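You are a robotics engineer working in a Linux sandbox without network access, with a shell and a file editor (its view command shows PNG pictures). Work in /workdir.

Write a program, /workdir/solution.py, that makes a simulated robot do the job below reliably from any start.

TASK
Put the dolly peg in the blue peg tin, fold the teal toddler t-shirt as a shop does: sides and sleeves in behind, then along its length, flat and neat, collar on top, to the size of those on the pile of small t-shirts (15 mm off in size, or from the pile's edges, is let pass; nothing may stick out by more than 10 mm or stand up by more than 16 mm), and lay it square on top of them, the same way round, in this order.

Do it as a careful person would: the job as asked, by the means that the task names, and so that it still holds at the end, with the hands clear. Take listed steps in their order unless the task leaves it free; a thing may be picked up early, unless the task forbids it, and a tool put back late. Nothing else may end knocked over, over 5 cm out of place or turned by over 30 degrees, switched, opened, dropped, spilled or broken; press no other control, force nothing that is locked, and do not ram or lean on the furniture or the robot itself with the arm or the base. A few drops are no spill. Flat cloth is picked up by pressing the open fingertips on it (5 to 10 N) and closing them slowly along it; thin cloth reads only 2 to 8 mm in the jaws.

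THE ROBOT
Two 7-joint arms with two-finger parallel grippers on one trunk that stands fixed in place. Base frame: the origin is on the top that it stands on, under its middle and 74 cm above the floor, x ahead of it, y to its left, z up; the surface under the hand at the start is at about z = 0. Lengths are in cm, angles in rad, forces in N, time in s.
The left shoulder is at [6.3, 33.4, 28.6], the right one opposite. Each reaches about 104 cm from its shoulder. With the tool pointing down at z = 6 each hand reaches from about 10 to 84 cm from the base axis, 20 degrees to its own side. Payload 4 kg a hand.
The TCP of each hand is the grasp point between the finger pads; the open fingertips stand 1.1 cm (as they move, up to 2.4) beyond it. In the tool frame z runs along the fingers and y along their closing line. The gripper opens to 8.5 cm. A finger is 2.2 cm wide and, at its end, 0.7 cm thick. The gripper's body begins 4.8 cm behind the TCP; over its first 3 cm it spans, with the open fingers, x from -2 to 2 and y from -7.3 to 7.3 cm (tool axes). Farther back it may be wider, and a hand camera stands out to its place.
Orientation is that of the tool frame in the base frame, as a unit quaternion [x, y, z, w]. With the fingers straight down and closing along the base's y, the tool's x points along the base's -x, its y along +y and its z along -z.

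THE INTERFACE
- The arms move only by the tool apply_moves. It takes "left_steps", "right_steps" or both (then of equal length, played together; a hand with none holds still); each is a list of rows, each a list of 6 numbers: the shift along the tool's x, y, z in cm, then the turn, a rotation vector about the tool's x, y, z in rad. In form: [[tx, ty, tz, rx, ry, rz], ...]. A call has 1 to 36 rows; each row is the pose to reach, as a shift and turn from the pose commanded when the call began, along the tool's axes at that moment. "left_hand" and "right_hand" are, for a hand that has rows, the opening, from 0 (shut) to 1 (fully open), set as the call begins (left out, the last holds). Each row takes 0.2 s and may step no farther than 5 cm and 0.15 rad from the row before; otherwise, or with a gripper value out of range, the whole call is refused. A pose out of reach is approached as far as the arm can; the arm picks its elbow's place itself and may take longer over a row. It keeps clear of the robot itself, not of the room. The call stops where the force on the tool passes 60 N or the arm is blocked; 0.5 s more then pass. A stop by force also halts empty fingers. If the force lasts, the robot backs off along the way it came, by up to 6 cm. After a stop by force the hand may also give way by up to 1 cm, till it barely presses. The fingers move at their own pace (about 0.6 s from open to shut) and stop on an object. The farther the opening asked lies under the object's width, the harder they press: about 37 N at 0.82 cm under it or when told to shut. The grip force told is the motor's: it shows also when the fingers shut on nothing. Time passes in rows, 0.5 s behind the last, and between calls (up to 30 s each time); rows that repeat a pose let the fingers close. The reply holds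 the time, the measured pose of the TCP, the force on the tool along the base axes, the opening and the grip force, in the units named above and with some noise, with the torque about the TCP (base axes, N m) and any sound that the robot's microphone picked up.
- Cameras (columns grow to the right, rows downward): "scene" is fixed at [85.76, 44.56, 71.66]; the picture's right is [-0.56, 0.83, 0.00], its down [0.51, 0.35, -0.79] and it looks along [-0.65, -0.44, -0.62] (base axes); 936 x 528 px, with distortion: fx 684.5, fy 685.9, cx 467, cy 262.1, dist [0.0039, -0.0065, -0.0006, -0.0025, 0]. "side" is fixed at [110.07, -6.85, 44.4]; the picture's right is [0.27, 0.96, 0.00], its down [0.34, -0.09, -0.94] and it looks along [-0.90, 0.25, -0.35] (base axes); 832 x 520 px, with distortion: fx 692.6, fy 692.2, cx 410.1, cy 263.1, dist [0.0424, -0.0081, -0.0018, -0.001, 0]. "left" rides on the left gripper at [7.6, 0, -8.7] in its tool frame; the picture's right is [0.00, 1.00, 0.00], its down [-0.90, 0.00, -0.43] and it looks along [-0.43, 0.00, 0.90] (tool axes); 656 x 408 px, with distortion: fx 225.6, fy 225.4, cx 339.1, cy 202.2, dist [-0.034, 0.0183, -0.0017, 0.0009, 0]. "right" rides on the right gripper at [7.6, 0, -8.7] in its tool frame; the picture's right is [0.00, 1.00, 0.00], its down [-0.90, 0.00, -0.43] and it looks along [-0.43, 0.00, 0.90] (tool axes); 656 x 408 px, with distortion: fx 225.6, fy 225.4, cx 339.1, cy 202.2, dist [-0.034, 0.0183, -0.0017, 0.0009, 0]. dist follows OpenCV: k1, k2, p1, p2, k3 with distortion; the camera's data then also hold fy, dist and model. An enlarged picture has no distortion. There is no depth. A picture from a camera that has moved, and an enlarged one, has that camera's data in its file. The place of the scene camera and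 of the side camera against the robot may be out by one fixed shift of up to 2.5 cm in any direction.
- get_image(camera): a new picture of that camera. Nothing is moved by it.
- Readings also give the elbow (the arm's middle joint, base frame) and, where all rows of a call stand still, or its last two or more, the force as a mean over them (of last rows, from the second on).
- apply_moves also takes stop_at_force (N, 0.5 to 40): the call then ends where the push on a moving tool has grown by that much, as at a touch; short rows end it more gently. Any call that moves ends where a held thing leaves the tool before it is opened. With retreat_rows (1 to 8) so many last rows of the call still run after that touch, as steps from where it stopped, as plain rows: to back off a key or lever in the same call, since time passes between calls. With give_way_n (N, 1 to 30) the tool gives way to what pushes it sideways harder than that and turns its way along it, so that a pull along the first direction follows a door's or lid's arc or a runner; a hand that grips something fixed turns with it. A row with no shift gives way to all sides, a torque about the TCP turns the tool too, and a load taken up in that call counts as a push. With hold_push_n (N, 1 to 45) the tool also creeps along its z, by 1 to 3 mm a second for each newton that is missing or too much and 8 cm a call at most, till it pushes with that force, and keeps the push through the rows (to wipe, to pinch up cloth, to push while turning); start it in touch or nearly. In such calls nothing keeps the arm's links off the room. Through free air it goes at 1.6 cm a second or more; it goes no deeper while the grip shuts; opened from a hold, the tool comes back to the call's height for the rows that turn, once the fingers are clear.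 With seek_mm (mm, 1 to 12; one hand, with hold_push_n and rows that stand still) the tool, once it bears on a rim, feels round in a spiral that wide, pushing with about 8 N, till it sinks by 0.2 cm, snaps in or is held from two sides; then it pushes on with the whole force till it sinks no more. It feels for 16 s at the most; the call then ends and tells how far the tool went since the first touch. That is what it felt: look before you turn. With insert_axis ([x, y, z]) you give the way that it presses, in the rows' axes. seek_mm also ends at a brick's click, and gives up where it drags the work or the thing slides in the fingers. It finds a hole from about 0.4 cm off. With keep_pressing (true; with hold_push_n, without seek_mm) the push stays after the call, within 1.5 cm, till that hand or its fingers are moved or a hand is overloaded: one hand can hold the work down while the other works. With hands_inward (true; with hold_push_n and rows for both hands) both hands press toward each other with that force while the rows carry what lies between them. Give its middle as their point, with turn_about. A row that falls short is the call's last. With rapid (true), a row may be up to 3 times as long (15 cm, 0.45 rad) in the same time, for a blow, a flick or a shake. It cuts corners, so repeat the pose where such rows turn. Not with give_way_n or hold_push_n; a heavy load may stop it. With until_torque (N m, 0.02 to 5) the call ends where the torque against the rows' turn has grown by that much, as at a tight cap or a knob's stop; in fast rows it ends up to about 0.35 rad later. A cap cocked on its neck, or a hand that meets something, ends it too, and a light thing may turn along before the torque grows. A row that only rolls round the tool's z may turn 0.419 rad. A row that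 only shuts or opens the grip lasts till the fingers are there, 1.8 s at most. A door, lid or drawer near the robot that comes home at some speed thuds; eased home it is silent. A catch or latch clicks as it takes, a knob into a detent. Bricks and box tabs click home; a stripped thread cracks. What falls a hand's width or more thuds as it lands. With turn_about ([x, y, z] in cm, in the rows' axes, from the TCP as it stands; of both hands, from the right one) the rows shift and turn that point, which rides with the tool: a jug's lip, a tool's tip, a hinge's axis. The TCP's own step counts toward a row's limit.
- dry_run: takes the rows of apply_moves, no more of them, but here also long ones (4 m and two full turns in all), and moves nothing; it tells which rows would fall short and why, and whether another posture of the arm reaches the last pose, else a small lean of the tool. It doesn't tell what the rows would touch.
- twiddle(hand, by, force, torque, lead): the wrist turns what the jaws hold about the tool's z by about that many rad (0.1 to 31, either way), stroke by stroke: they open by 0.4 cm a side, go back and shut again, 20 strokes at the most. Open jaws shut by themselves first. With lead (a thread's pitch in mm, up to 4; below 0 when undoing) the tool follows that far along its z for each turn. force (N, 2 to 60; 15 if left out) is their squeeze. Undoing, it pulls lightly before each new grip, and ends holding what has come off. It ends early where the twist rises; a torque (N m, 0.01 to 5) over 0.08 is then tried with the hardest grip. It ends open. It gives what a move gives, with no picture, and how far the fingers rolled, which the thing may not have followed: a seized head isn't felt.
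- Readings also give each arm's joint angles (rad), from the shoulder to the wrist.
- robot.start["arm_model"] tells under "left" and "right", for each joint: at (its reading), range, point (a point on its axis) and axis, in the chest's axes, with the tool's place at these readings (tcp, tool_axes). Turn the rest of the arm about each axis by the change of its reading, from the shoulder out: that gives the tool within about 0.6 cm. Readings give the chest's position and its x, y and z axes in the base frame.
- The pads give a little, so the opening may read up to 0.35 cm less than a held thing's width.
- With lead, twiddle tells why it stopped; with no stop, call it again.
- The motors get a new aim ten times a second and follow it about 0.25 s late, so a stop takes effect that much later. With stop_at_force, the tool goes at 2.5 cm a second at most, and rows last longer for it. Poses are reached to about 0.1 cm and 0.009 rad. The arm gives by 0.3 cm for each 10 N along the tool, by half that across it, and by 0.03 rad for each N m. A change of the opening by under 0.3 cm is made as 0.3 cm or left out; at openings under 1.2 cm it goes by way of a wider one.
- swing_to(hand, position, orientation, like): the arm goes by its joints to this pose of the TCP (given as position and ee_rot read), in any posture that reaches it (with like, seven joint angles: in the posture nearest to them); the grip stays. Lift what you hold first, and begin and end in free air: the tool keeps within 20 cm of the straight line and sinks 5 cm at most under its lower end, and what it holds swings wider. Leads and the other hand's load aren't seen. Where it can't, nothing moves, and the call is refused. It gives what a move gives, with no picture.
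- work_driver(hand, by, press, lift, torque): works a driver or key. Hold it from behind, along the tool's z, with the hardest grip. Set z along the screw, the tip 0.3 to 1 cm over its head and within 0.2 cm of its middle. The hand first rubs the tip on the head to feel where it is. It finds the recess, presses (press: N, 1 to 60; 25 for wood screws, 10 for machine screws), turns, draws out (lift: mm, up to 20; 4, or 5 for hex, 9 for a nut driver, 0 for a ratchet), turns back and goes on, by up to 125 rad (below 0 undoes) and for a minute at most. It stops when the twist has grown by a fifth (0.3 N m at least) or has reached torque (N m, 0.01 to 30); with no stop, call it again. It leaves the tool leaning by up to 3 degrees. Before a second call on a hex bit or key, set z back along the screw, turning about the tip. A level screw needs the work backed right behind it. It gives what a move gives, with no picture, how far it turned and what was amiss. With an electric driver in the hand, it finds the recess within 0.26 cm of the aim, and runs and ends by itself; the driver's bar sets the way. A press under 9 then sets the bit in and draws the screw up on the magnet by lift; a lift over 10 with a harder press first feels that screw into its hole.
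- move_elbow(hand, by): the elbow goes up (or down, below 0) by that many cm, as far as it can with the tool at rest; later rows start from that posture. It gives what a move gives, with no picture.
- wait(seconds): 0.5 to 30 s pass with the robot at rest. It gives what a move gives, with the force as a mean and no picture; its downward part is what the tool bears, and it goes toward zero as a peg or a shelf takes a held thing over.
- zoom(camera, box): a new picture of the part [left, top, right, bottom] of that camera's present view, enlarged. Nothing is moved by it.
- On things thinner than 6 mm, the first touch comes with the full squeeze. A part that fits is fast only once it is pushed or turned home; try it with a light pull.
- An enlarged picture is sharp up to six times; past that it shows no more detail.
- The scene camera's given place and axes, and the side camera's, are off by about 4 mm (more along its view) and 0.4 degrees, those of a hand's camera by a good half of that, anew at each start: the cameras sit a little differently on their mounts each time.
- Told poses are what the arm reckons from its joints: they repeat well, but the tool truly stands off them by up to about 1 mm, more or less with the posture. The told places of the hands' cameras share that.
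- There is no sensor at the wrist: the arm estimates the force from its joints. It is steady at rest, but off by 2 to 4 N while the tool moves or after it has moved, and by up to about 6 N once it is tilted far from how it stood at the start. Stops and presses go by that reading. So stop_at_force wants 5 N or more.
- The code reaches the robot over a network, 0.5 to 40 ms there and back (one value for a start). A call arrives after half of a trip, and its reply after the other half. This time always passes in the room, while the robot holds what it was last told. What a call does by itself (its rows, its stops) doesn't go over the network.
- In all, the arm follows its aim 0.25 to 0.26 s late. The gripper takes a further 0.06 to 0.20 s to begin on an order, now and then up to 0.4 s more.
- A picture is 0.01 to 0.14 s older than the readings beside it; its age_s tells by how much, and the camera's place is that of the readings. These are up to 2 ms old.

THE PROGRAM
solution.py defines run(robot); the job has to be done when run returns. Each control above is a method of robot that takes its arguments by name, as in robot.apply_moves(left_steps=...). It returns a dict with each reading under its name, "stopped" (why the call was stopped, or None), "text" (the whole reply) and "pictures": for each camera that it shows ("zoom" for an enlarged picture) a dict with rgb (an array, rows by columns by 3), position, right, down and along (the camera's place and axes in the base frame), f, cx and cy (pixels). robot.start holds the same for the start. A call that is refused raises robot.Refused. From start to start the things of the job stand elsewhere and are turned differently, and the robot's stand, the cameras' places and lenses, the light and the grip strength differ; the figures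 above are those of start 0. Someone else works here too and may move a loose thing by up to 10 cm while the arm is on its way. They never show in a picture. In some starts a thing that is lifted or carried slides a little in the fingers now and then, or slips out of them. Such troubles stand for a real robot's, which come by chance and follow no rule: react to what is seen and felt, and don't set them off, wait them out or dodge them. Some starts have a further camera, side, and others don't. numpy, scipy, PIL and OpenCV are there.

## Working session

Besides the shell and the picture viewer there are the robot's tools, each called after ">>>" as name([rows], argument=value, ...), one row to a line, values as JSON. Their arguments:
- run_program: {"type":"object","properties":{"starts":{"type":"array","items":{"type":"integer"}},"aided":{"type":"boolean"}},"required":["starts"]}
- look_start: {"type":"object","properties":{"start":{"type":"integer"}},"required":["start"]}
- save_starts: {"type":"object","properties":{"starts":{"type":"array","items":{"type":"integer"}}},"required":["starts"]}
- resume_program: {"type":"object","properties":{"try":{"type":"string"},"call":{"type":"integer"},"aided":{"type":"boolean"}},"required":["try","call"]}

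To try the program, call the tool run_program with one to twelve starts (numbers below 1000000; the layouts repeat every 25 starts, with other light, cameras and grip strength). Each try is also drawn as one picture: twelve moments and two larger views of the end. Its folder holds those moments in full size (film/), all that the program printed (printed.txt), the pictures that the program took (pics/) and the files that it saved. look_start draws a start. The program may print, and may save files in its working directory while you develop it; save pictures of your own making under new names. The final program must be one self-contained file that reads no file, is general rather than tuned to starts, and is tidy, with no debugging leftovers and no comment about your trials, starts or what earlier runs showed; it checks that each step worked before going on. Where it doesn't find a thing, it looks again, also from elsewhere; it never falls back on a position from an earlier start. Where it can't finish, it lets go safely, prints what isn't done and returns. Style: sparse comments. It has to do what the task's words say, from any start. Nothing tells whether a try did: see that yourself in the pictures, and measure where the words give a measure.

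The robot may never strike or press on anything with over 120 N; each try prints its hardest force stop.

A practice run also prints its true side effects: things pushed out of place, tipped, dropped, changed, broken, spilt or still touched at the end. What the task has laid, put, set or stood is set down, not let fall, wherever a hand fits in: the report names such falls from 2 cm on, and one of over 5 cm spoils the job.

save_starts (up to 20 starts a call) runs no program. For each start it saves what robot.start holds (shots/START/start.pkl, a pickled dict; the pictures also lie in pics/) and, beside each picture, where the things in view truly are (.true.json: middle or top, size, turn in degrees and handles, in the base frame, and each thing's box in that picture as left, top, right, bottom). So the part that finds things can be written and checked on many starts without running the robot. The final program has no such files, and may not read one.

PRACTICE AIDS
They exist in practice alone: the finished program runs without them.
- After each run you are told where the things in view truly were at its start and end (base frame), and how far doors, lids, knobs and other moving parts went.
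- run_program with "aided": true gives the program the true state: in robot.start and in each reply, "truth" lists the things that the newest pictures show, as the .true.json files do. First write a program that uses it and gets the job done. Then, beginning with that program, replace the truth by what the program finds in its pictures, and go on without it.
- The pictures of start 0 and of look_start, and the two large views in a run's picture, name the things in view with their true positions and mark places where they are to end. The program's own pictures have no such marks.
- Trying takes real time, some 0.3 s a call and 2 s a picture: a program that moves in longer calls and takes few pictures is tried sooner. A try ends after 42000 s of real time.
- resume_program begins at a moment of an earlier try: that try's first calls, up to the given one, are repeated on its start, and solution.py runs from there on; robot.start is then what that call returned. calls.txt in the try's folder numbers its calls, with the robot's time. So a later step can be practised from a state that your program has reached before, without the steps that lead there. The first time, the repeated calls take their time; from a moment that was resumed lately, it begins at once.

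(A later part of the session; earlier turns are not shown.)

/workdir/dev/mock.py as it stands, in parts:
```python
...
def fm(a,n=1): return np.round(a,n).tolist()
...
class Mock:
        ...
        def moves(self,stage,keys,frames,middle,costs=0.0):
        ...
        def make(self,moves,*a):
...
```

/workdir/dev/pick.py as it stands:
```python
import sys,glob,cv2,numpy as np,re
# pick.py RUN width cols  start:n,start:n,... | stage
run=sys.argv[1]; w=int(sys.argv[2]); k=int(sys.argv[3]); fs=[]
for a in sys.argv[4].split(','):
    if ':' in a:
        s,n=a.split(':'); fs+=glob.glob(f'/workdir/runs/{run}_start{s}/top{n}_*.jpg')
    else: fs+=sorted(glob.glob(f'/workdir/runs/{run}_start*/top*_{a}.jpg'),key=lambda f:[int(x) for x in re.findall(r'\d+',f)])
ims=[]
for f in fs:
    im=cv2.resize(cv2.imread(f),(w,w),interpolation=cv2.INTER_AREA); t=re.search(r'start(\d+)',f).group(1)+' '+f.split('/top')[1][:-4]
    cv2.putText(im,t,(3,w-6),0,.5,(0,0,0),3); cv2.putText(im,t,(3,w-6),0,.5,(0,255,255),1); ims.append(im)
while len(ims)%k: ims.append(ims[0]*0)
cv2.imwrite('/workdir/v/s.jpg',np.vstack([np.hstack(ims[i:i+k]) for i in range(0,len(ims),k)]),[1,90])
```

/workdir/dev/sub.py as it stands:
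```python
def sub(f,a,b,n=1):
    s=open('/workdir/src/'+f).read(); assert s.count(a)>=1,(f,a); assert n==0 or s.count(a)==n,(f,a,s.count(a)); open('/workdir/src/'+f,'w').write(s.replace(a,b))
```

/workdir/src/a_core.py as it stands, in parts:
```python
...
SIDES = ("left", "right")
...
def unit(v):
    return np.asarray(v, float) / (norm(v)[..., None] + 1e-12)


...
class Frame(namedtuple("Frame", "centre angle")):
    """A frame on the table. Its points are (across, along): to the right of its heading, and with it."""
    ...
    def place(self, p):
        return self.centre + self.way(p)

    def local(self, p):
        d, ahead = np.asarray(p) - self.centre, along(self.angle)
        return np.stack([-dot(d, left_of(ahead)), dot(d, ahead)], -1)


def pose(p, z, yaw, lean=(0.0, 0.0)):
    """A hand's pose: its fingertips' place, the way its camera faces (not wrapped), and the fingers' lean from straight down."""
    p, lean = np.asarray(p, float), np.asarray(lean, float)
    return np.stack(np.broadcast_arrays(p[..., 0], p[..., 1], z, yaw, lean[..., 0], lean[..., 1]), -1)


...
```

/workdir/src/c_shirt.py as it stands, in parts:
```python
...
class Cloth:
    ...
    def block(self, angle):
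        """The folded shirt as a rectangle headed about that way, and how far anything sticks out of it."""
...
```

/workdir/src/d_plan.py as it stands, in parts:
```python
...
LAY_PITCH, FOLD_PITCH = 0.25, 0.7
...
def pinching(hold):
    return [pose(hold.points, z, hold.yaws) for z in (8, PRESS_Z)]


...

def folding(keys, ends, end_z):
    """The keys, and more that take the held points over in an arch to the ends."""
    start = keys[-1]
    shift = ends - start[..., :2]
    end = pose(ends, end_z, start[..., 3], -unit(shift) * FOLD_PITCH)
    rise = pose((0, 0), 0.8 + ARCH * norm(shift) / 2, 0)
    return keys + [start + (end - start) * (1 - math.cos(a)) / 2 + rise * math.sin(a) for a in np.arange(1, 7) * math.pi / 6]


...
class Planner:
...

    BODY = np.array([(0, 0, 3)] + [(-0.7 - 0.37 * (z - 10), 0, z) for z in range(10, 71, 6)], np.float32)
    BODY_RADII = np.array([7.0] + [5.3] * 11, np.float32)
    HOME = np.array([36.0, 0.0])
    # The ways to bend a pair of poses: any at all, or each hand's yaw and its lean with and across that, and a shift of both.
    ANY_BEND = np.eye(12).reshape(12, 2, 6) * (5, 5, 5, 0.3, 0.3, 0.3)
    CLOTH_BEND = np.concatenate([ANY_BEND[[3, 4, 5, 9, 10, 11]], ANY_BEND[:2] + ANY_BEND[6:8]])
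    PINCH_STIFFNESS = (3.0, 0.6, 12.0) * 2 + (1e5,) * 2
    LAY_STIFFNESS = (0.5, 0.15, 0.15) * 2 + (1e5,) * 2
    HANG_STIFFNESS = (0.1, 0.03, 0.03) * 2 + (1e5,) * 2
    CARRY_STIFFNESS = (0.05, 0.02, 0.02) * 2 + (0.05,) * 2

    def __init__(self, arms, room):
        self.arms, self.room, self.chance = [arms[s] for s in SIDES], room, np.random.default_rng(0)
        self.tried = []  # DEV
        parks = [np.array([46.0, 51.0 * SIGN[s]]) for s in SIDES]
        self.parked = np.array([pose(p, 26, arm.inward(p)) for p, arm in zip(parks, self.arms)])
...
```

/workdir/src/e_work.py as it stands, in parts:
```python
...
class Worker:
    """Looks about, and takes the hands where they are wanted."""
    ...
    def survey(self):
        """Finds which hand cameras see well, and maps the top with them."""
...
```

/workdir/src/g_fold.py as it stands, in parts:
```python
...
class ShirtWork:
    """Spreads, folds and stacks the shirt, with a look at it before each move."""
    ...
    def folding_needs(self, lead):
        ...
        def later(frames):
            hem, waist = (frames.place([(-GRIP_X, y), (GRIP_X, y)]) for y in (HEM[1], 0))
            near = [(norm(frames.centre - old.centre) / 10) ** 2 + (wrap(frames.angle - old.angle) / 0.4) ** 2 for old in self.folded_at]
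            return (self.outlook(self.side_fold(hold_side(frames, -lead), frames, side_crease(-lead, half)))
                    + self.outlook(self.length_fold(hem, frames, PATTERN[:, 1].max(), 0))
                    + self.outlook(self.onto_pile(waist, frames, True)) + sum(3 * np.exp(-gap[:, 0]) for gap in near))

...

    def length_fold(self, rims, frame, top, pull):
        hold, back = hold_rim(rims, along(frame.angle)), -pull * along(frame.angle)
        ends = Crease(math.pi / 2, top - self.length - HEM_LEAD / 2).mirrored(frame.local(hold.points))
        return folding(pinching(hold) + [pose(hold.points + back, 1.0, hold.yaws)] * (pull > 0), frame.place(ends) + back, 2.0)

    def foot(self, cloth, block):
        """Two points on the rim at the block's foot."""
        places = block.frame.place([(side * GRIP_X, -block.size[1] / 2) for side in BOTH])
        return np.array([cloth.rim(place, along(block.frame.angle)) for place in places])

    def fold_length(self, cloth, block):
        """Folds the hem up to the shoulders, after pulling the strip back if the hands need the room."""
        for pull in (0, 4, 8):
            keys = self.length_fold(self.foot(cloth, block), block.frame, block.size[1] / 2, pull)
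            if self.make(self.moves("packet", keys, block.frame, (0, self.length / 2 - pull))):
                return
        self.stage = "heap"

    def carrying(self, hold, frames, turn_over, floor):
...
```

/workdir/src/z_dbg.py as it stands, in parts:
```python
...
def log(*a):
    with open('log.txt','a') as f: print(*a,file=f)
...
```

View /workdir/v/s.jpg

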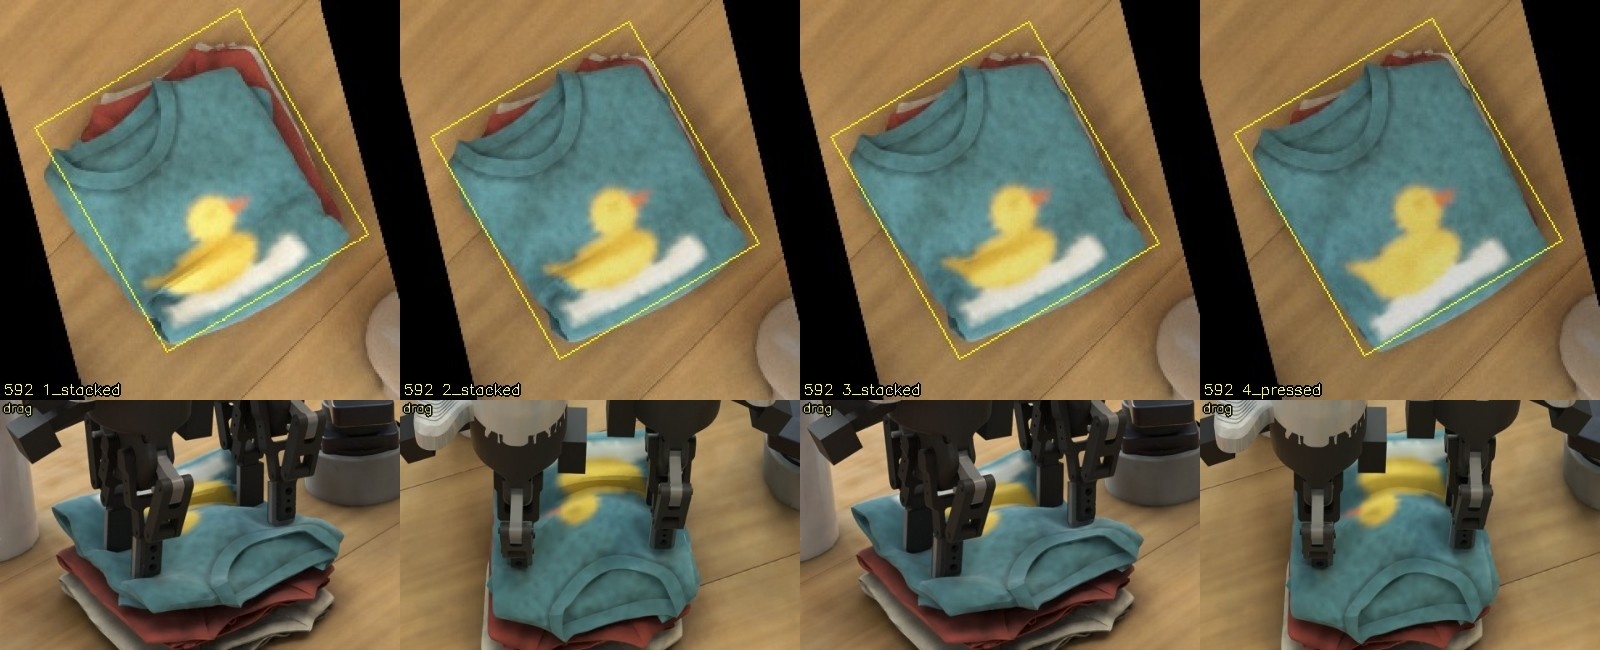

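```bash
cd /workdir && cat > dev/hem.py <<'E'
import sys,glob,re,ast,math,numpy as np
out=[]
for run in sys.argv[1].split(','):
  for d in sorted(glob.glob(f'/workdir/runs/{run}_start*')):
    T=open(d+'/log.txt').read(); parts=re.split(r'\n(?=\[[^\n]*SEE )',T)
    for k,(a,b) in enumerate(zip(parts[1:],parts[2:]),1):
        if not re.search(r'SEE \d+ strip',a): continue
        m=re.search(r'block (\[.*?\]) ([-\d.]+) size (\[.*?\]) ragged ([\d.]+)',a); n=re.search(r'block (\[.*?\]) ([-\d.]+) size (\[.*?\]) ragged ([\d.]+)',b)
        ph=math.radians(float(m.group(2))); nr=re.findall(r'NO ROUTE packet ([\d.]+ \S+ key \d+)',a)
        if not re.search(r'SEE \d+ packet',b):
            if nr: print(run,d[-3:],k,m.group(1),m.group(2),'NR',nr)
            continue
        P=ast.literal_eval(re.findall(r'pinch True (\{.*?\})',a)[-1]); Q=ast.literal_eval(re.findall(r'carry True (\{.*?\})',a)[-1])
        loc=lambda v:np.array([v[0]*math.sin(ph)-v[1]*math.cos(ph),v[0]*math.cos(ph)+v[1]*math.sin(ph)])
        o=sorted(Q,key=lambda s:loc(Q[s][:2])[0]); f=lambda v:','.join(f'{x:5.2f}' for x in v)
        print(run,d[-3:],k+1,m.group(1),f'{float(m.group(2))%360:.0f}',m.group(3),m.group(4),'->',n.group(3),n.group(4),f'pull{4*len(nr)}',' '.join(s[0]+f(loc(Q[s][4:])) for s in o),'yaw',f([Q[s][3]-P[s][3] for s in o]))
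        out.append(f'{d[-3:]}:{k+1}')
  print(','.join(out)); out=[]
E
python3 dev/hem.py 037,038 | sed 's/, /,/g'
```

```text
037 550 21 [37.1,1.2] 140 [17.2,38.1] 0.6 -> [17.6,19.9] 0.2 pull0 r 0.09,-0.76 l 0.11,-0.01 yaw  0.00,0.00
037 550 32 [40.6,3.5] 144 [17.5,38.7] 0.6 -> [17.9,19.7] 0.3 pull0 r 0.10,-0.69 l-0.18,-0.08 yaw  0.00,0.00
037 551 31 [35.5,7.8] 228 [17.3,37.7] 0.7 -> [18.0,19.6] 0.2 pull0 r 0.21,-0.25 l-0.03,-0.70 yaw  0.00,0.00
037 553 10 [37.6,11.8] 149 [16.7,38.9] 0.5 -> [16.9,20.5] 0.2 pull0 r 0.16,-0.64 l-0.70,-0.69 yaw -0.01,0.00
037 555 12 [32.2,1.3] 295 [16.7,38.8] 0.7 -> [17.2,19.8] 0.4 pull0 l-0.05,-0.29 r-0.10,-0.75 yaw  0.00,-0.01
037 555 36 [32.0,1.4] 294 [16.2,38.3] 1.1 -> [17.1,19.6] 0.8 pull0 l-0.04,-0.32 r-0.09,-0.75 yaw  0.00,-0.01
037 557 18 [33.3,2.4] 156 [17.3,39.2] 0.5 -> [17.5,20.0] 0.2 pull8 r 0.06,-0.60 l 0.01,-0.06 yaw  0.03,-0.01
037 557 34 [32.5,7.9] 282 [17.7,38.7] 1.2 -> [17.4,21.1] 0.3 pull0 l 0.06,-0.45 r-0.09,-0.78 yaw  0.00,-0.01
037 560 16 [32.2,2.9] 154 [17.5,39.3] 0.5 -> [17.8,19.8] 0.5 pull8 r 0.06,-0.63 l 0.04,-0.05 yaw  0.04,-0.01
037 561 18 [36.2,-15.6] 30 [17.4,39.0] 0.6 -> [18.3,19.7] 0.6 pull0 l 0.13,-0.73 r-0.09,-0.48 yaw  0.01,0.00
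037 564 32 [36.2,14.3] 155 [17.6,38.8] 0.3 -> [17.8,19.8] 0.3 pull0 r 0.09,-0.66 l-0.78,-0.45 yaw -0.02,0.00
037 566 26 [41.5,-0.2] 148 [16.9,39.2] 0.8 -> [17.6,20.6] 0.3 pull0 r 0.12,-0.54 l-0.51,-0.17 yaw -0.02,-0.02
037 567 16 [33.9,2.0] 153 [17.4,38.7] 0.5 -> [17.2,20.0] 0.2 pull4 r 0.34,0.21 l 0.23,-0.10 yaw  0.30,-0.02
037 567 32 [34.9,-0.5] 186 [17.2,37.7] 0.7 -> [18.3,19.6] 0.5 pull0 r-0.02,-0.25 l-0.14,-0.46 yaw  0.07,-0.02
037 569 23 [33.2,16.7] 155 [17.0,39.3] 0.4 -> [17.1,20.2] 0.2 pull4 r 0.12,-0.55 l-0.76,-0.52 yaw -0.02,-0.01
037 570 8 [32.5,12.9] 34 [16.7,39.1] 0.5 -> [17.1,20.3] 0.2 pull0 l 0.02,-0.70 r-0.13,-0.03 yaw  0.00,0.00
550:21,550:32,551:31,553:10,555:12,555:36,557:18,557:34,560:16,561:18,564:32,566:26,567:16,567:32,569:23,570:8
038 575 10 [34.6,14.3] 156 [17.8,38.6] 0.8 -> [17.4,20.3] 0.2 pull0 r 0.11,-0.56 l-0.79,-0.28 yaw -0.01,-0.02
038 575 26 [29.7,14.1] 175 [17.2,38.9] 0.4 -> [17.9,19.9] 0.7 pull4 r 0.35,0.01 l 0.52,-0.30 yaw  0.20,-0.32
038 576 22 [31.3,8.0] 211 [16.8,38.2] 0.8 -> [17.1,18.7] 0.3 pull0 r-0.28,-0.47 l-0.18,-0.14 yaw  0.03,0.20
038 578 11 [31.4,12.6] 154.0 NR ['2.7 L:own15 key 8','2.2 L:twist key 1','1.2 L:own15 key 9']
038 578 21 [30.5,20.7] 157 [16.9,38.9] 0.9 -> [17.0,20.3] 0.2 pull4 r 0.28,-0.28 l-0.68,-0.55 yaw -0.07,-0.01
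038 579 9 [24.4,17.0] 40.7 NR ['1.1 L:twist key 1','1.2 L:body17 key 2','3.3 L:body16 key 2']
038 579 23 [20.5,12.9] 305 [16.4,39.1] 0.3 -> [16.9,19.6] 0.2 pull0 l 0.09,-0.67 r-0.19,-0.67 yaw  0.01,0.09
038 580 15 [30.6,7.6] 136 [17.0,38.9] 0.4 -> [17.2,21.4] 0.3 pull0 r 0.18,-0.51 l-0.63,-0.24 yaw -0.03,0.04
038 580 27 [37.6,11.7] 136 [16.8,38.9] 0.8 -> [17.3,21.0] 0.1 pull0 r 0.42,-0.50 l-0.43,-0.59 yaw  0.45,0.00
038 582 9 [31.3,7.2] 141 [17.3,39.0] 0.7 -> [17.5,21.1] 0.3 pull0 r 0.10,-0.61 l-0.54,0.04 yaw -0.01,0.01
038 582 19 [34.3,13.3] 149 [16.1,39.2] 0.6 -> [16.5,20.9] 0.1 pull0 r 0.15,-0.53 l-0.72,-0.40 yaw -0.02,0.00
038 585 8 [30.5,5.4] 150.1 NR ['1.0 R:near key 6','1.1 R:twist key 1','0.3 L:near key 9']
038 585 15 [29.9,5.9] 151.4 NR ['0.5 L:body8 key 8','0.8 L:body7 key 8','0.3 R:body9 key 8']
038 585 19 [30.6,5.8] 152.3 NR ['0.6 L:near key 8','0.3 L:body7 key 8','1.2 R:twist key 1']
038 585 29 [30.5,5.7] 148.0 NR ['1.1 R:twist key 1','0.4 L:own18 key 9','3.0 R:body7 key 9']
038 586 11 [31.9,-14.2] 5 [16.2,38.8] 0.4 -> [16.5,19.6] 0.6 pull0 l 0.16,-0.58 r 0.00,-0.67 yaw  0.17,-0.01
038 586 25 [30.4,-15.0] 0 [17.1,38.8] 0.4 -> [17.0,19.8] 0.2 pull0 l 0.16,-0.50 r 0.01,-0.70 yaw  0.11,-0.06
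038 589 9 [32.1,11.6] 152.4 NR ['2.2 L:body7 key 7','2.2 L:twist key 1','1.0 L:own13 key 9']
038 589 21 [24.0,17.1] 178 [17.3,38.8] 0.5 -> [17.9,21.0] 0.5 pull8 r 0.51,-0.02 l 0.53,-0.02 yaw  0.18,-0.18
038 591 12 [34.1,16.7] 156 [17.5,39.2] 0.3 -> [17.5,19.7] 0.2 pull8 r 0.12,-0.69 l-0.64,-0.26 yaw -0.01,0.04
038 592 13 [37.0,2.9] 124 [16.6,37.7] 0.9 -> [17.2,20.0] 0.4 pull0 r 0.04,-0.37 l-0.29,-0.48 yaw  0.00,0.00
038 592 23 [36.3,4.1] 124 [17.1,38.4] 0.9 -> [16.8,21.0] 0.4 pull0 r-0.02,-0.31 l-0.34,-0.61 yaw  0.00,0.00
038 594 12 [26.1,15.3] 236 [16.9,38.6] 0.6 -> [18.0,20.4] 0.4 pull0 r 0.40,-0.23 l 0.20,-0.02 yaw -0.02,0.14
038 594 22 [30.5,17.0] 297 [17.5,38.8] 0.5 -> [18.2,19.5] 0.3 pull0 l 0.11,-0.62 r-0.15,-0.72 yaw  0.00,0.00
575:10,575:26,576:22,578:21,579:23,580:15,580:27,582:9,582:19,586:11,586:25,589:21,591:12,592:13,592:23,594:12,594:22
```

```bash
cd /workdir && cat dev/mock.py dev/mockall.sh; cat dev/mv.py | head -30; python3 dev/pick.py 038 260 6 575:10,575:26,576:22,578:21,579:23,580:15,580:27,582:9,582:19,586:11,586:25,589:21,591:12,592:13,592:23,594:12,594:22
```

```text
import sys,os,pickle,time; sys.path.insert(0,'/workdir'); sys.path.insert(0,'/workdir/dev')
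import numpy as np,cv2,math,glob
from scipy.spatial.transform import Rotation as Rot
exec(''.join(open(f).read() for f in sorted(glob.glob('/workdir/src/[a-y]_*.py'))))
ROOMS=pickle.load(open('/workdir/dev/rooms.pkl','rb'))
def log(*a):
    if 'reach' in a[0] or ' tin' in a[0] or 'berth' in a[0]: print(*a)
def show(*a): pass
def tru(b): return {}
def fm(a,n=1): return np.round(a,n).tolist()
def keep(*a): pass
def relief(p,grid,levels):
    h=np.full(grid.shape,6.0); M=relief.M; M.nrel=getattr(M,'nrel',0)+1
    if M.nrel==1: h[np.abs(M.pile.local(grid.all_places())[...,0])>6]=7.5
    return h
TEAL=(115,170,175)
KINDS=[f'arm{i}' for i in range(5,19)]+[f'body{i}' for i in range(7,19)]+[f'own{i}' for i in range(10,19)]+[f'room{i}' for i in range(10,19)]+['near','far','wrist','out','elbow','twist','lean']
def kind(j): return 'cross' if j==0 else 'LR'[(j-1)//51]+':'+KINDS[(j-1)%51]
def layers(frame,crease):
    p=dense(PATTERN,0.5); b=crease.beyond(p)[:,None]; n=along(crease.angle); on=p-b*n
    out=[]
    for m,q in ((b[:,0]<0,p),(b[:,0]>0,crease.mirrored(p))):
        if m.any():
            k=int(np.argmax(m&~np.roll(m,1))); out.append(frame.place(np.roll(q,-k,0)[np.roll(m,-k)]))
    return out
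class Mock:
    class Refused(Exception): pass
    def __init__(s,n):
        s.start=pickle.load(open(f'/workdir/shots/{n}/start.pkl','rb')); s.room=ROOMS[n]; T=s.room['truth']
        s.st=dict(s.start); s.st['text']=''; s.st['stopped']=None; s.ncall=0; s.worst=0; s.worker=None
        F=lambda t,a=0:Frame(xy(T[t]['centre']),math.radians(T[t]['yaw']+a))
        s.tin,s.pile,s.peg=F('blue peg tin'),F('folded red t-shirt',90),F('dolly peg'); s.cloth=[s.room['heap']]; s.cz=0.5; s.print=None; s.pegz=1; s.q={}
        s.pegheld=None; s.tinheld=None; s.tinpath=[]
        if "notin" in sys.argv: s.tin=Frame(np.array([200.,0]),0)
    def rep(s,**k): s.ncall+=1; return dict(s.st,**k)
    def setp(s,h,p,r,q7=None):
        s.st[h+'_position']=[float(v) for v in p]; s.st[h+'_ee_rot']=list(r.as_quat())
        if q7 is not None: s.st[h+'_joint angles']=[0]*6+[q7]
        b=s.worker.bot; keep=b.last; b.last=s.st; q=b.measured(h); b.last=keep
        s.st[h+'_joint angles']=[0]*6+[SIGN[h]*float(b.arm[h].twist(q))]; s.q[h]=q
    def swing_to(s,hand,position,orientation,like):
        if s.st['time']>25: print('   SWING',hand,np.round(position))
        s.setp(hand,np.array(position),Rot.from_quat(orientation),like[6]); s.st['time']+=6; return s.rep()
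    def apply_moves(s,**k):
        hs=[h for h in SIDES if h+'_steps' in k]; n=len(k[hs[0]+'_steps']); assert 1<=n<=36 and all(len(k[h+'_steps'])==n for h in hs)
        assert all(h in hs for h in SIDES if h+'_hand' in k)
        base={h:(np.array(s.st[h+'_position']),Rot.from_quat(s.st[h+'_ee_rot'])) for h in hs}
        for h in hs:
            if h+'_hand' in k:
                w=k[h+'_hand']*8.5; s.st[h+'_width']=max(.3,w)
                if w>1 and s.tinheld and s.tinheld[0]==h: s.tinheld=None; print('   tin at',s.tin.centre.round(1),round(s.tin.angle,2))
                if w==0 and 1.7<s.q[h][2]<2.4 and norm(s.q[h][:2]-s.tin.centre)<9:
                    g=Frame(s.q[h][:2],s.q[h][3]); s.tinheld=(h,g.local(s.tin.centre),s.tin.angle-g.angle); print('   tin gripped at',s.tin.local(g.centre).round(1))
                if abs(w-0.9)<.01: s.st[h+'_width']=1.3; s.pegheld=h; print('   peg off',(s.peg.local(s.q[h][:2])).round(2))
                elif s.pegheld==h: s.pegheld=None; s.peg=Frame(s.q[h][:2],s.q[h][3]); print('   peg in tin at',s.tin.local(s.peg.centre).round(1),round(wrap(s.peg.angle-s.tin.angle),2))
        P=[]
        for i in range(n):
            for h in hs:
                r=np.array(k[h+'_steps'][i]); prev=np.array(k[h+'_steps'][i-1]) if i else np.zeros(6)
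                a=(Rot.from_rotvec(prev[3:]).inv()*Rot.from_rotvec(r[3:])).magnitude()
                assert np.linalg.norm(r[:3]-prev[:3])<=5 and a<=.15,(prev,r,a)
                s.setp(h,base[h][0]+base[h][1].apply(r[:3]),base[h][1]*Rot.from_rotvec(r[3:]))
            P.append([s.q[h] for h in SIDES])
            if s.tinheld:
                h,c,a=s.tinheld; g=Frame(s.q[h][:2],s.q[h][3]); s.peg=s.tin=Frame(g.place(c),g.angle+a); s.tinpath.append((s.tin,s.q[h][2]))
        f=s.worker.planner.faults(np.array(P))
        if f.max()>3 and s.st['time']>0 and not s.tinheld and not (s.worker.room.tin and min(norm(q[:2]-s.tin.centre) for q in P[-1])<9):
            i,j=np.unravel_index(f.argmax(),f.shape); print('   FAULT',round(f.max(),1),kind(j),np.round(P[i],1).tolist())
        s.st['time']=round(s.st['time']+.2*n+.5,2); return s.rep()
    def dry_run(s,**k): return s.rep(text='every row is in reach')
    def cam(s,h):
        p,r=np.array(s.st[h+'_position']),Rot.from_quat(s.st[h+'_ee_rot'])
        return dict(position=p+r.apply([7.6,0,-8.7]),right=r.apply([0,1,0]),down=r.apply(unit([-.9,0,-.43])),along=r.apply(unit([-.43,0,.9])),f=225.6,cx=339.1,cy=202.2)
    def polys(s):
        yield s.room['top'],0,(200,158,104)
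        for o in s.room['others']: yield o,1,(40,40,40)
        yield s.tin.place(rectangle((8,15))),3.2,(60,85,150)
        yield s.pile.place([(-8.6,-9.5),(8.6,-9.5),(8.6,7.5),(4.8,9.5),(-4.8,9.5),(-8.6,7.5)]),3.2,(190,90,80)
        if not s.pegheld:
            if norm(s.peg.centre-s.tin.centre)>4: yield s.peg.place(rectangle((2.6,10.2))),1,(140,110,73)
            yield s.peg.place(rectangle((1.4,9))),1,(235,190,125); yield s.peg.place([(-.17,-4.5),(.17,-4.5),(.17,1),(-.17,1)]),1,(90,70,46)
        for c in s.cloth: yield c,s.cz,TEAL
        if s.print is not None: yield s.print,s.cz,(240,240,235)
    def draw(s,pic):
        im=np.zeros((408,656,3),np.uint8); im[:]=(150,75,40)
        for poly,z,col in s.polys():
            poly=dense(np.asarray(poly),1.0); uv=project(pic,np.c_[poly,np.full(len(poly),z)+(s.worker.room.ground(poly) if z==.5 else 0)]); uv=uv[np.isfinite(uv).all(1)]
            if len(uv)>2: cv2.fillPoly(im,[np.clip(uv*8,-3e4,3e4).astype(np.int32)],col,cv2.LINE_AA,3)
        pic['rgb']=im; return pic
    def get_image(s,camera): return s.rep(pictures={camera:s.draw(s.cam(camera))})
    def zoom(s,camera,box):
        p=s.cam(camera); k=min(656/(box[2]-box[0]),408/(box[3]-box[1]))
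        p.update(f=p['f']*k,cx=328+(p['cx']-(box[0]+box[2])/2)*k,cy=204+(p['cy']-(box[1]+box[3])/2)*k)
        return s.rep(pictures={'zoom':s.draw(p)})
def trial(n,seed=0,peg=True):
    M=Mock(n); relief.M=M; rng=np.random.default_rng(seed); W=Worker(M); M.worker=W; ims=[]; t0=time.time()
    for h in SIDES: M.q[h]=W.bot.cmd[h]
    handle=W.handle; got={}
    def h2(routes,*a):
        r=handle(routes,*a); got['r']=r[0]; return r
    W.handle=h2; pat=W.pat
    def p2(*a):
        ok=pat(*a)
        if not ok: print('  pat: NO ROUTE')
        return ok
    W.pat=p2
    class SW(ShirtWork):
        hung=0
        def moves(self,stage,keys,frames,middle,costs=0.0):
            self.planner.tried.clear(); r=super().moves(stage,keys,frames,middle,costs)
            if not r:
                print(f'  {stage}: NO ROUTE'); self.fails=getattr(self,'fails',0)+1
                for f,p in sorted(self.planner.tried,key=lambda t:t[0].max())[:2]:
                    i,j=np.unravel_index(f.argmax(),f.shape); print('      best',round(float(f.max()),1),kind(j),'key',i,'of',len(p),np.round(p[i],1).tolist())
                if self.fails>4: raise Trouble('stuck')
            for m in r:
                i=int(np.argmin(np.abs(np.ravel(frames.angle)-m.frame.angle)))
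                got[id(m)]=(middle,'' if np.ndim(costs)==0 else f'(ground {self.parts[1][i]-self.parts[2][i]-self.parts[3][i]:.0f} own {self.parts[2][i]:.0f} later {self.parts[3][i]:.0f})',m.cost-(costs[i] if np.ndim(costs) else 0))
            return r
        def make(self,moves,*a):
            ok=super().make(moves,*a); r=got['r']; t=time.time()-got.get('t',t0); 
            if not ok: return ok
            got['t']=time.time(); stage=r.stage; middle,parts,own=got[id(r)]
            f=Frame(r.frame.centre-r.frame.way(middle),self.angle); M.print=None; M.cz=.5; w=self.width/2
            print(f'  {stage:7s} {own:5.1f} {parts} at {f.centre.round()} {math.degrees(f.angle):4.0f} hands {r.hands} pinch lean {norm(r.poses[1,r.hands,4:]).round(2)} max {norm(r.poses[:,r.hands,4:]).max(0).round(2)} end {norm(r.poses[-2,r.hands,4:]).round(2)} {t:.1f}s')
            if stage=='kite': M.cloth=[f.place([(0,1),(8,-24),(7,-35),(0,-44),(-7,-35),(-9,-22)])]
            if stage in('hung','cuffs'):
                self.hung+=1
                if stage=='hung':
                    k=rng.choice([-1,1]); a,b=CUFF*(k,1),HEM*(-k,1); nrm=unit(left_of(b-a))*rng.choice([-1,1]); cr=Crease(heading(nrm),a@nrm)
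                    g=Frame(0,f.angle+math.pi/2-heading(nrm)); M.cloth=layers(Frame(f.centre-g.way((a+b)/2),g.angle),cr)
                else: M.cloth=layers(Frame(f.place([0,-9.7]),f.angle),Crease(math.pi/2,9.7))
            if stage=='open':
                M.cloth=[f.place(PATTERN)]
                if rng.random()<.5: M.print=f.place(rectangle((10,7))+(0,4))
            if stage=='side':
                M.cloth=layers(f,side_crease(-np.sign(middle[0]),w))
            if stage=='strip': M.cloth=[f.place(np.clip(PATTERN,(-w,-99),(w,99)))]
            if stage=='packet' and tuple(middle)==(0,0):
                w,L=self.size*(.5,1); g=Frame(f.place([0,L/2-19.8]),f.angle); M.cloth=[g.place(np.clip(PATTERN,(-w,19.8-L),(w,99)))]; M.cz=1; M.print=g.place(rectangle((10,7))+(0,4))
            elif stage=='packet':
                g=Frame(f.place([0,38.3/2-19.8]),f.angle); M.cloth=[g.place(np.clip(PATTERN,(-w,19.8-self.length),(w,99)))]; M.cz=1
            if stage=='stacked':
                w,L=self.size*(.5,1); g=Frame(f.place([0,L/2-19.8]),f.angle); M.cloth=[g.place(np.clip(PATTERN,(-w,19.8-L),(w,99)))]; M.cz=5.3; M.print=g.place(rectangle((10,7))+(0,4))
            im=np.zeros(TABLE.shape+(3,),np.uint8)
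            for poly,z,col in M.polys(): im[TABLE.filled(poly)]=col[::-1]
            im[self.room.to_posts<0]=255
            for h,col in zip(r.hands,[[(0,255,255),(255,0,255)][h] for h in r.hands]):
                cv2.polylines(im,[TABLE.cells(r.poses[:,h,:2])[:,::-1].astype(np.int32)],False,col,1)
            im=im[10:,40:240].copy(); cv2.putText(im,f'{n} {stage} {r.cost:.0f}',(2,14),0,.5,(255,255,255),1); ims.append(im)
            if len(ims)>13: raise Trouble('too many')
            return ok
    try:
        shots=W.survey()
        if peg: PegWork(W).run(shots)
        else: M.peg=M.tin; W.locate('tin',find_tin)
        T=TinWork(PegWork(W)); mv=T.move
        def mv2(r):
            M.tinpath=[]; mv(r); im=np.zeros(TABLE.shape+(3,),np.uint8)
            for poly,z,col in M.polys(): im[TABLE.filled(poly)]=col[::-1]
            im[W.room.to_posts<0]=255
            for f,z in M.tinpath[::3]: cv2.polylines(im,[TABLE.cells(f.place(rectangle((8,15))))[:,::-1].astype(np.int32)],True,(0,0,255) if z>3.5 else (0,255,255),1)
            im=im[10:,20:220].copy(); cv2.putText(im,f'{n} tin',(2,14),0,.5,(255,255,255),1); ims.append(im)
        T.move=mv2
        if 'tinonly' in sys.argv:
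            t=time.time(); T.set_aside(); print('   cpu',time.time()-t); M.cloth=[M.pile.place(rectangle((18,20)))]; M.cz=6; T.put_back()
        else: SW(W,T,shots).run()
        res='done'
    except Trouble as e: res=f'TROUBLE {e}'
    print(n,res,'calls',M.ncall,'sim',round(M.st['time']),'cpu',round(time.time()-t0),flush=True)
    return ims
if __name__=='__main__':
    L=[int(a) for a in sys.argv[2].split(',')] if len(sys.argv)>2 and sys.argv[2]!='all' else list(ROOMS)
    for n in L:
        print('layout',n); ims=trial(n,n,'nopeg' not in sys.argv); ims=(ims+[np.zeros((170,200,3),np.uint8)]*10)[:10]
        cv2.imwrite(f'/workdir/v/m{n}.png',np.hstack(ims))
cd /workdir; export OMP_NUM_THREADS=1 OPENBLAS_NUM_THREADS=1
python3 dev/mock.py x ${1:-0,1,2,3,4,5,6,7,8,9,10,11} $3 $4 > /tmp/ma.txt 2>&1 &
python3 dev/mock.py x ${2:-12,13,14,15,16,17,19,20,21,22,23,24} $3 $4 > /tmp/mb.txt 2>&1; wait
import sys,cv2,numpy as np
cv2.imwrite('/workdir/v/s.jpg',np.vstack([cv2.imread(f'/workdir/v/m{n}.png') for n in sys.argv[1].split(',')]),[1,90])
```

View /workdir/v/s.jpg

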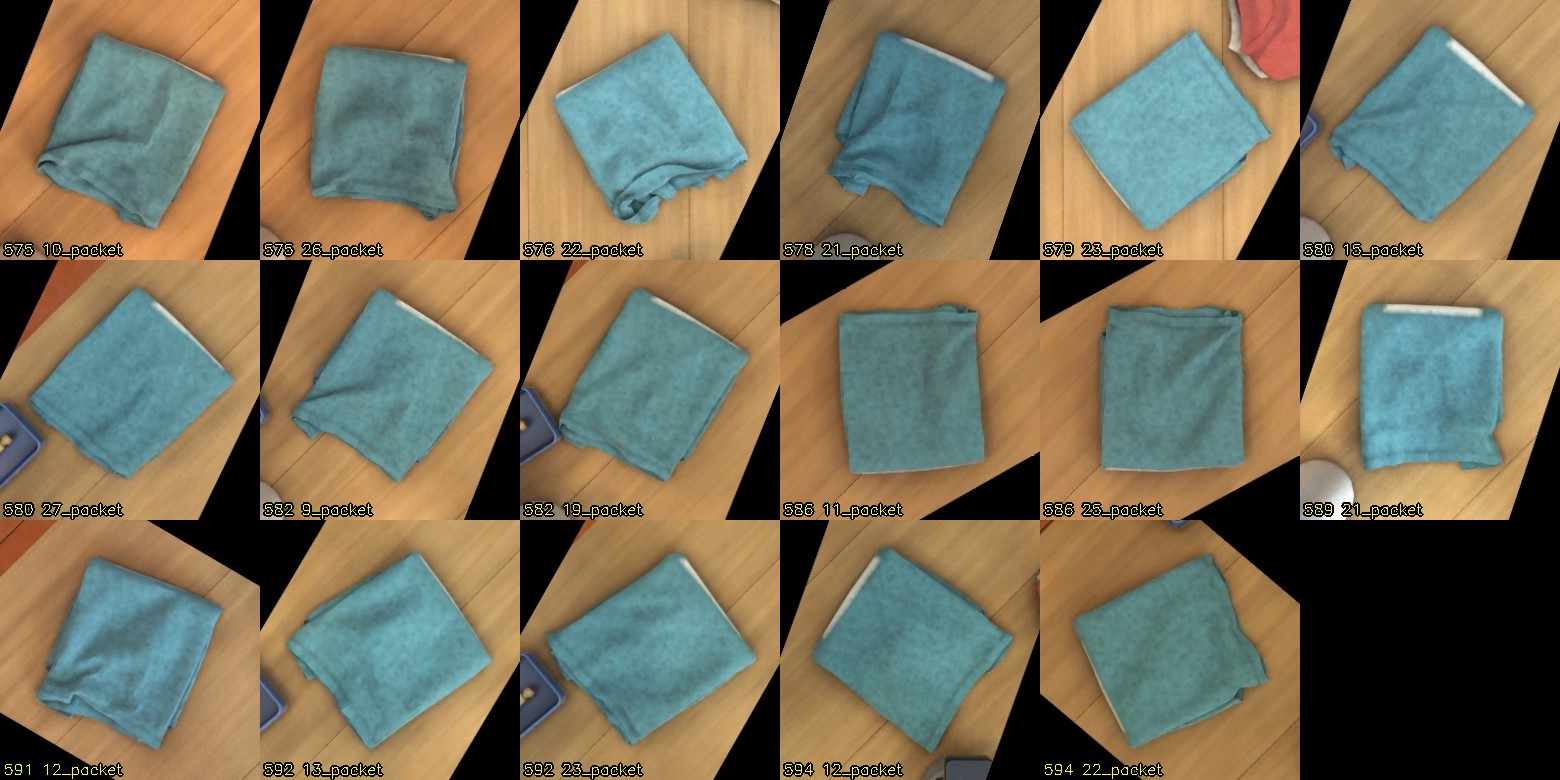

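```bash
cd /workdir && python3 - <<'E'
exec(open('dev/sub.py').read())
sub('d_plan.py','''def folding(keys, ends, end_z):
    """The keys, and more that take the held points over in an arch to the ends."""''','''def folding(keys, ends, end_z, pitch=FOLD_PITCH):
    """The keys, and more that take the held points over in an arch to the ends, where the fingers trail by pitch."""''')
sub('d_plan.py',"-unit(shift) * FOLD_PITCH)","-unit(shift) * pitch)")
sub('d_plan.py',"LAY_STIFFNESS = (0.5, 0.15, 0.15)","LAY_STIFFNESS = (0.5, 0.35, 0.15)")
sub('g_fold.py','''    def length_fold(self, rims, frame, top, pull):''','''    def length_fold(self, rims, frame, top, pull, pitch):''')
sub('g_fold.py','''        return folding(pinching(hold) + [pose(hold.points + back, 1.0, hold.yaws)] * (pull > 0), frame.place(ends) + back, 2.0)''',
'''        return folding(pinching(hold) + [pose(hold.points + back, 1.0, hold.yaws)], frame.place(ends) + back, 2.0, pitch)''')
sub('g_fold.py','''        for pull in (0, 4, 8):
            keys = self.length_fold(self.foot(cloth, block), block.frame, block.size[1] / 2, pull)
            if self.make(self.moves("packet", keys, block.frame, (0, self.length / 2 - pull))):
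                return
        self.stage = "heap"
''','''        rims, moves = self.foot(cloth, block), []
        for pull, pitch in itertools.product((0, 3, 6, 9, 12), (FOLD_PITCH, 0.3, 0, -0.3)):
            keys = self.length_fold(rims, block.frame, block.size[1] / 2, pull, pitch)
            moves += self.moves("packet", keys, block.frame, (0, self.length / 2 - pull), 0.25 * pull + 2 * (FOLD_PITCH - pitch) ** 2)
        if not self.make(moves):
            self.stage = "heap"
''')
sub('g_fold.py',"PATTERN[:, 1].max(), 0))","PATTERN[:, 1].max(), 0, 0.3))")
E
cat > dev/lf.py <<'E'
exec(open('/workdir/dev/mock.py').read().split('def trial')[0])
CASES=[(3,31.4,12.6,154),(4,24.4,17,40.7),(10,30.5,5.4,150.1),(10,29.9,5.9,151.4),(10,30.5,5.7,148),(14,32.1,11.6,152.4),(0,34.6,14.3,156),(3,30.5,20.7,157),(7,31.3,7.2,141),(16,34.1,16.7,156),(14,24,17.1,178),(0,29.7,14.1,175),(5,30.6,7.6,136),(17,37,2.9,124),(1,31.3,8,211)]
for n,x,y,a in CASES:
    M=Mock(n); W=Worker(M); M.worker=W
    for h in SIDES: M.q[h]=W.bot.cmd[h]
    M.tin=Frame(np.array([200.,0]),0); W.survey()
    S=ShirtWork.__new__(ShirtWork); S.worker,S.room,S.planner=W,W.room,W.planner; S.length=20.1-1.2
    f=Frame(np.array([x,y]),math.radians(a)); rims=f.place([(-6.8,-19.4),(6.8,-19.4)]); t=time.time(); R=[]
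    for pull,pitch in itertools.product((0,3,6,9,12),(0.7,0.3,0,-0.3)):
        ms=S.moves('packet',S.length_fold(rims,f,19.4,pull,pitch),f,(0,0),0.25*pull+2*(0.7-pitch)**2)
        R+=[(m.cost,pull,pitch,m) for m in ms[:1]]
    R.sort(key=lambda r:r[0]); print(n,x,y,a,len(R),f'{time.time()-t:.1f}s')
    for c,pull,pitch,m in R[:2]: print(f'     {c:.1f} pull {pull} pitch {pitch} pinch',fm(f.local(f.centre+m.poses[1,:,4:]),2),'end',fm(f.local(f.centre+m.poses[-2,:,4:]),2),'yaw',fm(m.poses[-2,:,3]-m.poses[1,:,3],2))
E
OMP_NUM_THREADS=1 python3 dev/lf.py
```

```text
3 31.4 12.6 154 17 1.9s
     2.0 pull 0 pitch 0 pinch [[-0.11, 0.0], [0.13, -0.0]] end [[-0.06, 0.36], [0.08, -0.04]] yaw [-0.0, 0.01]
     2.1 pull 0 pitch 0.3 pinch [[-0.11, 0.0], [0.13, -0.0]] end [[-0.01, 0.36], [0.04, -0.32]] yaw [-0.0, 0.0]
4 24.4 17 40.7 0 1.9s
10 30.5 5.4 150.1 17 1.9s
     1.7 pull 0 pitch 0.3 pinch [[-0.11, 0.0], [0.13, -0.0]] end [[-0.01, 0.24], [0.05, -0.31]] yaw [-0.0, 0.0]
     1.8 pull 0 pitch 0 pinch [[-0.11, 0.0], [0.13, -0.0]] end [[-0.07, 0.25], [0.11, -0.05]] yaw [-0.0, 0.01]
10 29.9 5.9 151.4 17 1.6s
     1.8 pull 0 pitch 0.3 pinch [[-0.11, 0.0], [0.13, -0.0]] end [[0.03, 0.26], [0.06, -0.32]] yaw [0.0, 0.01]
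     1.9 pull 0 pitch 0 pinch [[-0.11, 0.0], [0.13, -0.0]] end [[-0.06, 0.28], [0.1, -0.06]] yaw [-0.0, 0.01]
10 30.5 5.7 148 18 2.1s
     1.7 pull 0 pitch 0.3 pinch [[-0.11, 0.0], [0.13, -0.0]] end [[-0.02, 0.24], [0.04, -0.31]] yaw [-0.0, 0.0]
     1.8 pull 0 pitch 0 pinch [[-0.11, 0.0], [0.13, -0.0]] end [[-0.08, 0.25], [0.11, -0.05]] yaw [-0.0, 0.01]
14 32.1 11.6 152.4 17 1.9s
     1.9 pull 0 pitch 0 pinch [[-0.11, 0.0], [0.13, -0.0]] end [[-0.07, 0.32], [0.09, -0.05]] yaw [-0.0, 0.01]
     1.9 pull 0 pitch 0.3 pinch [[-0.11, 0.0], [0.13, -0.0]] end [[-0.03, 0.32], [0.04, -0.31]] yaw [-0.0, 0.0]
0 34.6 14.3 156 20 2.0s
     1.8 pull 0 pitch 0.3 pinch [[-0.11, 0.0], [0.13, -0.0]] end [[-0.04, 0.29], [0.04, -0.31]] yaw [-0.0, 0.0]
     1.8 pull 0 pitch 0 pinch [[-0.11, 0.0], [0.13, -0.0]] end [[-0.08, 0.29], [0.09, -0.05]] yaw [-0.0, 0.01]
3 30.5 20.7 157 18 2.1s
     2.2 pull 0 pitch 0 pinch [[-0.11, 0.0], [0.13, -0.0]] end [[-0.09, 0.47], [0.06, 0.02]] yaw [-0.0, -0.0]
     2.7 pull 3 pitch 0 pinch [[-0.11, 0.0], [0.13, -0.0]] end [[-0.09, 0.37], [0.07, -0.03]] yaw [-0.0, 0.01]
7 31.3 7.2 141 20 2.0s
     1.6 pull 0 pitch 0.3 pinch [[-0.11, 0.0], [0.13, -0.0]] end [[-0.05, 0.21], [0.05, -0.31]] yaw [-0.0, 0.0]
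     1.8 pull 0 pitch 0 pinch [[-0.11, 0.0], [0.13, -0.0]] end [[-0.1, 0.21], [0.11, -0.04]] yaw [-0.0, 0.01]
16 34.1 16.7 156 20 2.1s
     1.9 pull 0 pitch 0 pinch [[-0.11, 0.0], [0.13, -0.0]] end [[-0.08, 0.32], [0.08, -0.04]] yaw [-0.0, 0.01]
     2.0 pull 0 pitch 0.3 pinch [[-0.11, 0.0], [0.13, -0.0]] end [[-0.08, 0.32], [0.06, -0.28]] yaw [-0.0, -0.0]
14 24 17.1 178 17 2.1s
     3.4 pull 3 pitch -0.3 pinch [[-0.0, 0.0], [0.0, 0.0]] end [[0.15, 0.61], [0.04, 0.38]] yaw [0.03, 0.05]
     3.5 pull 3 pitch 0 pinch [[-0.0, 0.0], [0.0, 0.0]] end [[0.23, 0.55], [0.06, 0.24]] yaw [0.01, 0.12]
0 29.7 14.1 175 17 2.1s
     2.0 pull 0 pitch 0 pinch [[-0.0, 0.0], [0.0, 0.0]] end [[0.14, 0.44], [0.06, 0.24]] yaw [-0.0, 0.12]
     2.2 pull 0 pitch -0.3 pinch [[-0.0, 0.0], [0.0, 0.0]] end [[0.05, 0.5], [0.03, 0.37]] yaw [-0.0, 0.04]
5 30.6 7.6 136 20 2.1s
     1.6 pull 0 pitch 0.3 pinch [[-0.11, 0.0], [0.13, -0.0]] end [[-0.14, 0.18], [0.04, -0.25]] yaw [-0.0, 0.0]
     1.8 pull 0 pitch 0 pinch [[-0.11, 0.0], [0.13, -0.0]] end [[-0.1, 0.19], [0.1, -0.04]] yaw [-0.0, 0.01]
17 37 2.9 124 20 2.0s
     1.0 pull 0 pitch 0.3 pinch [[-0.11, -0.0], [0.13, -0.0]] end [[-0.12, -0.23], [0.13, -0.31]] yaw [-0.0, 0.0]
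     1.7 pull 0 pitch 0 pinch [[-0.11, -0.0], [0.13, -0.0]] end [[-0.11, 0.0], [0.14, -0.0]] yaw [-0.0, 0.0]
1 31.3 8 211 20 1.9s
     1.4 pull 0 pitch 0.3 pinch [[-0.13, 0.0], [0.11, 0.0]] end [[-0.15, -0.11], [0.09, -0.09]] yaw [0.0, 0.0]
     1.8 pull 0 pitch 0 pinch [[-0.13, 0.0], [0.11, 0.0]] end [[-0.12, -0.02], [0.13, 0.01]] yaw [-0.0, 0.0]
```

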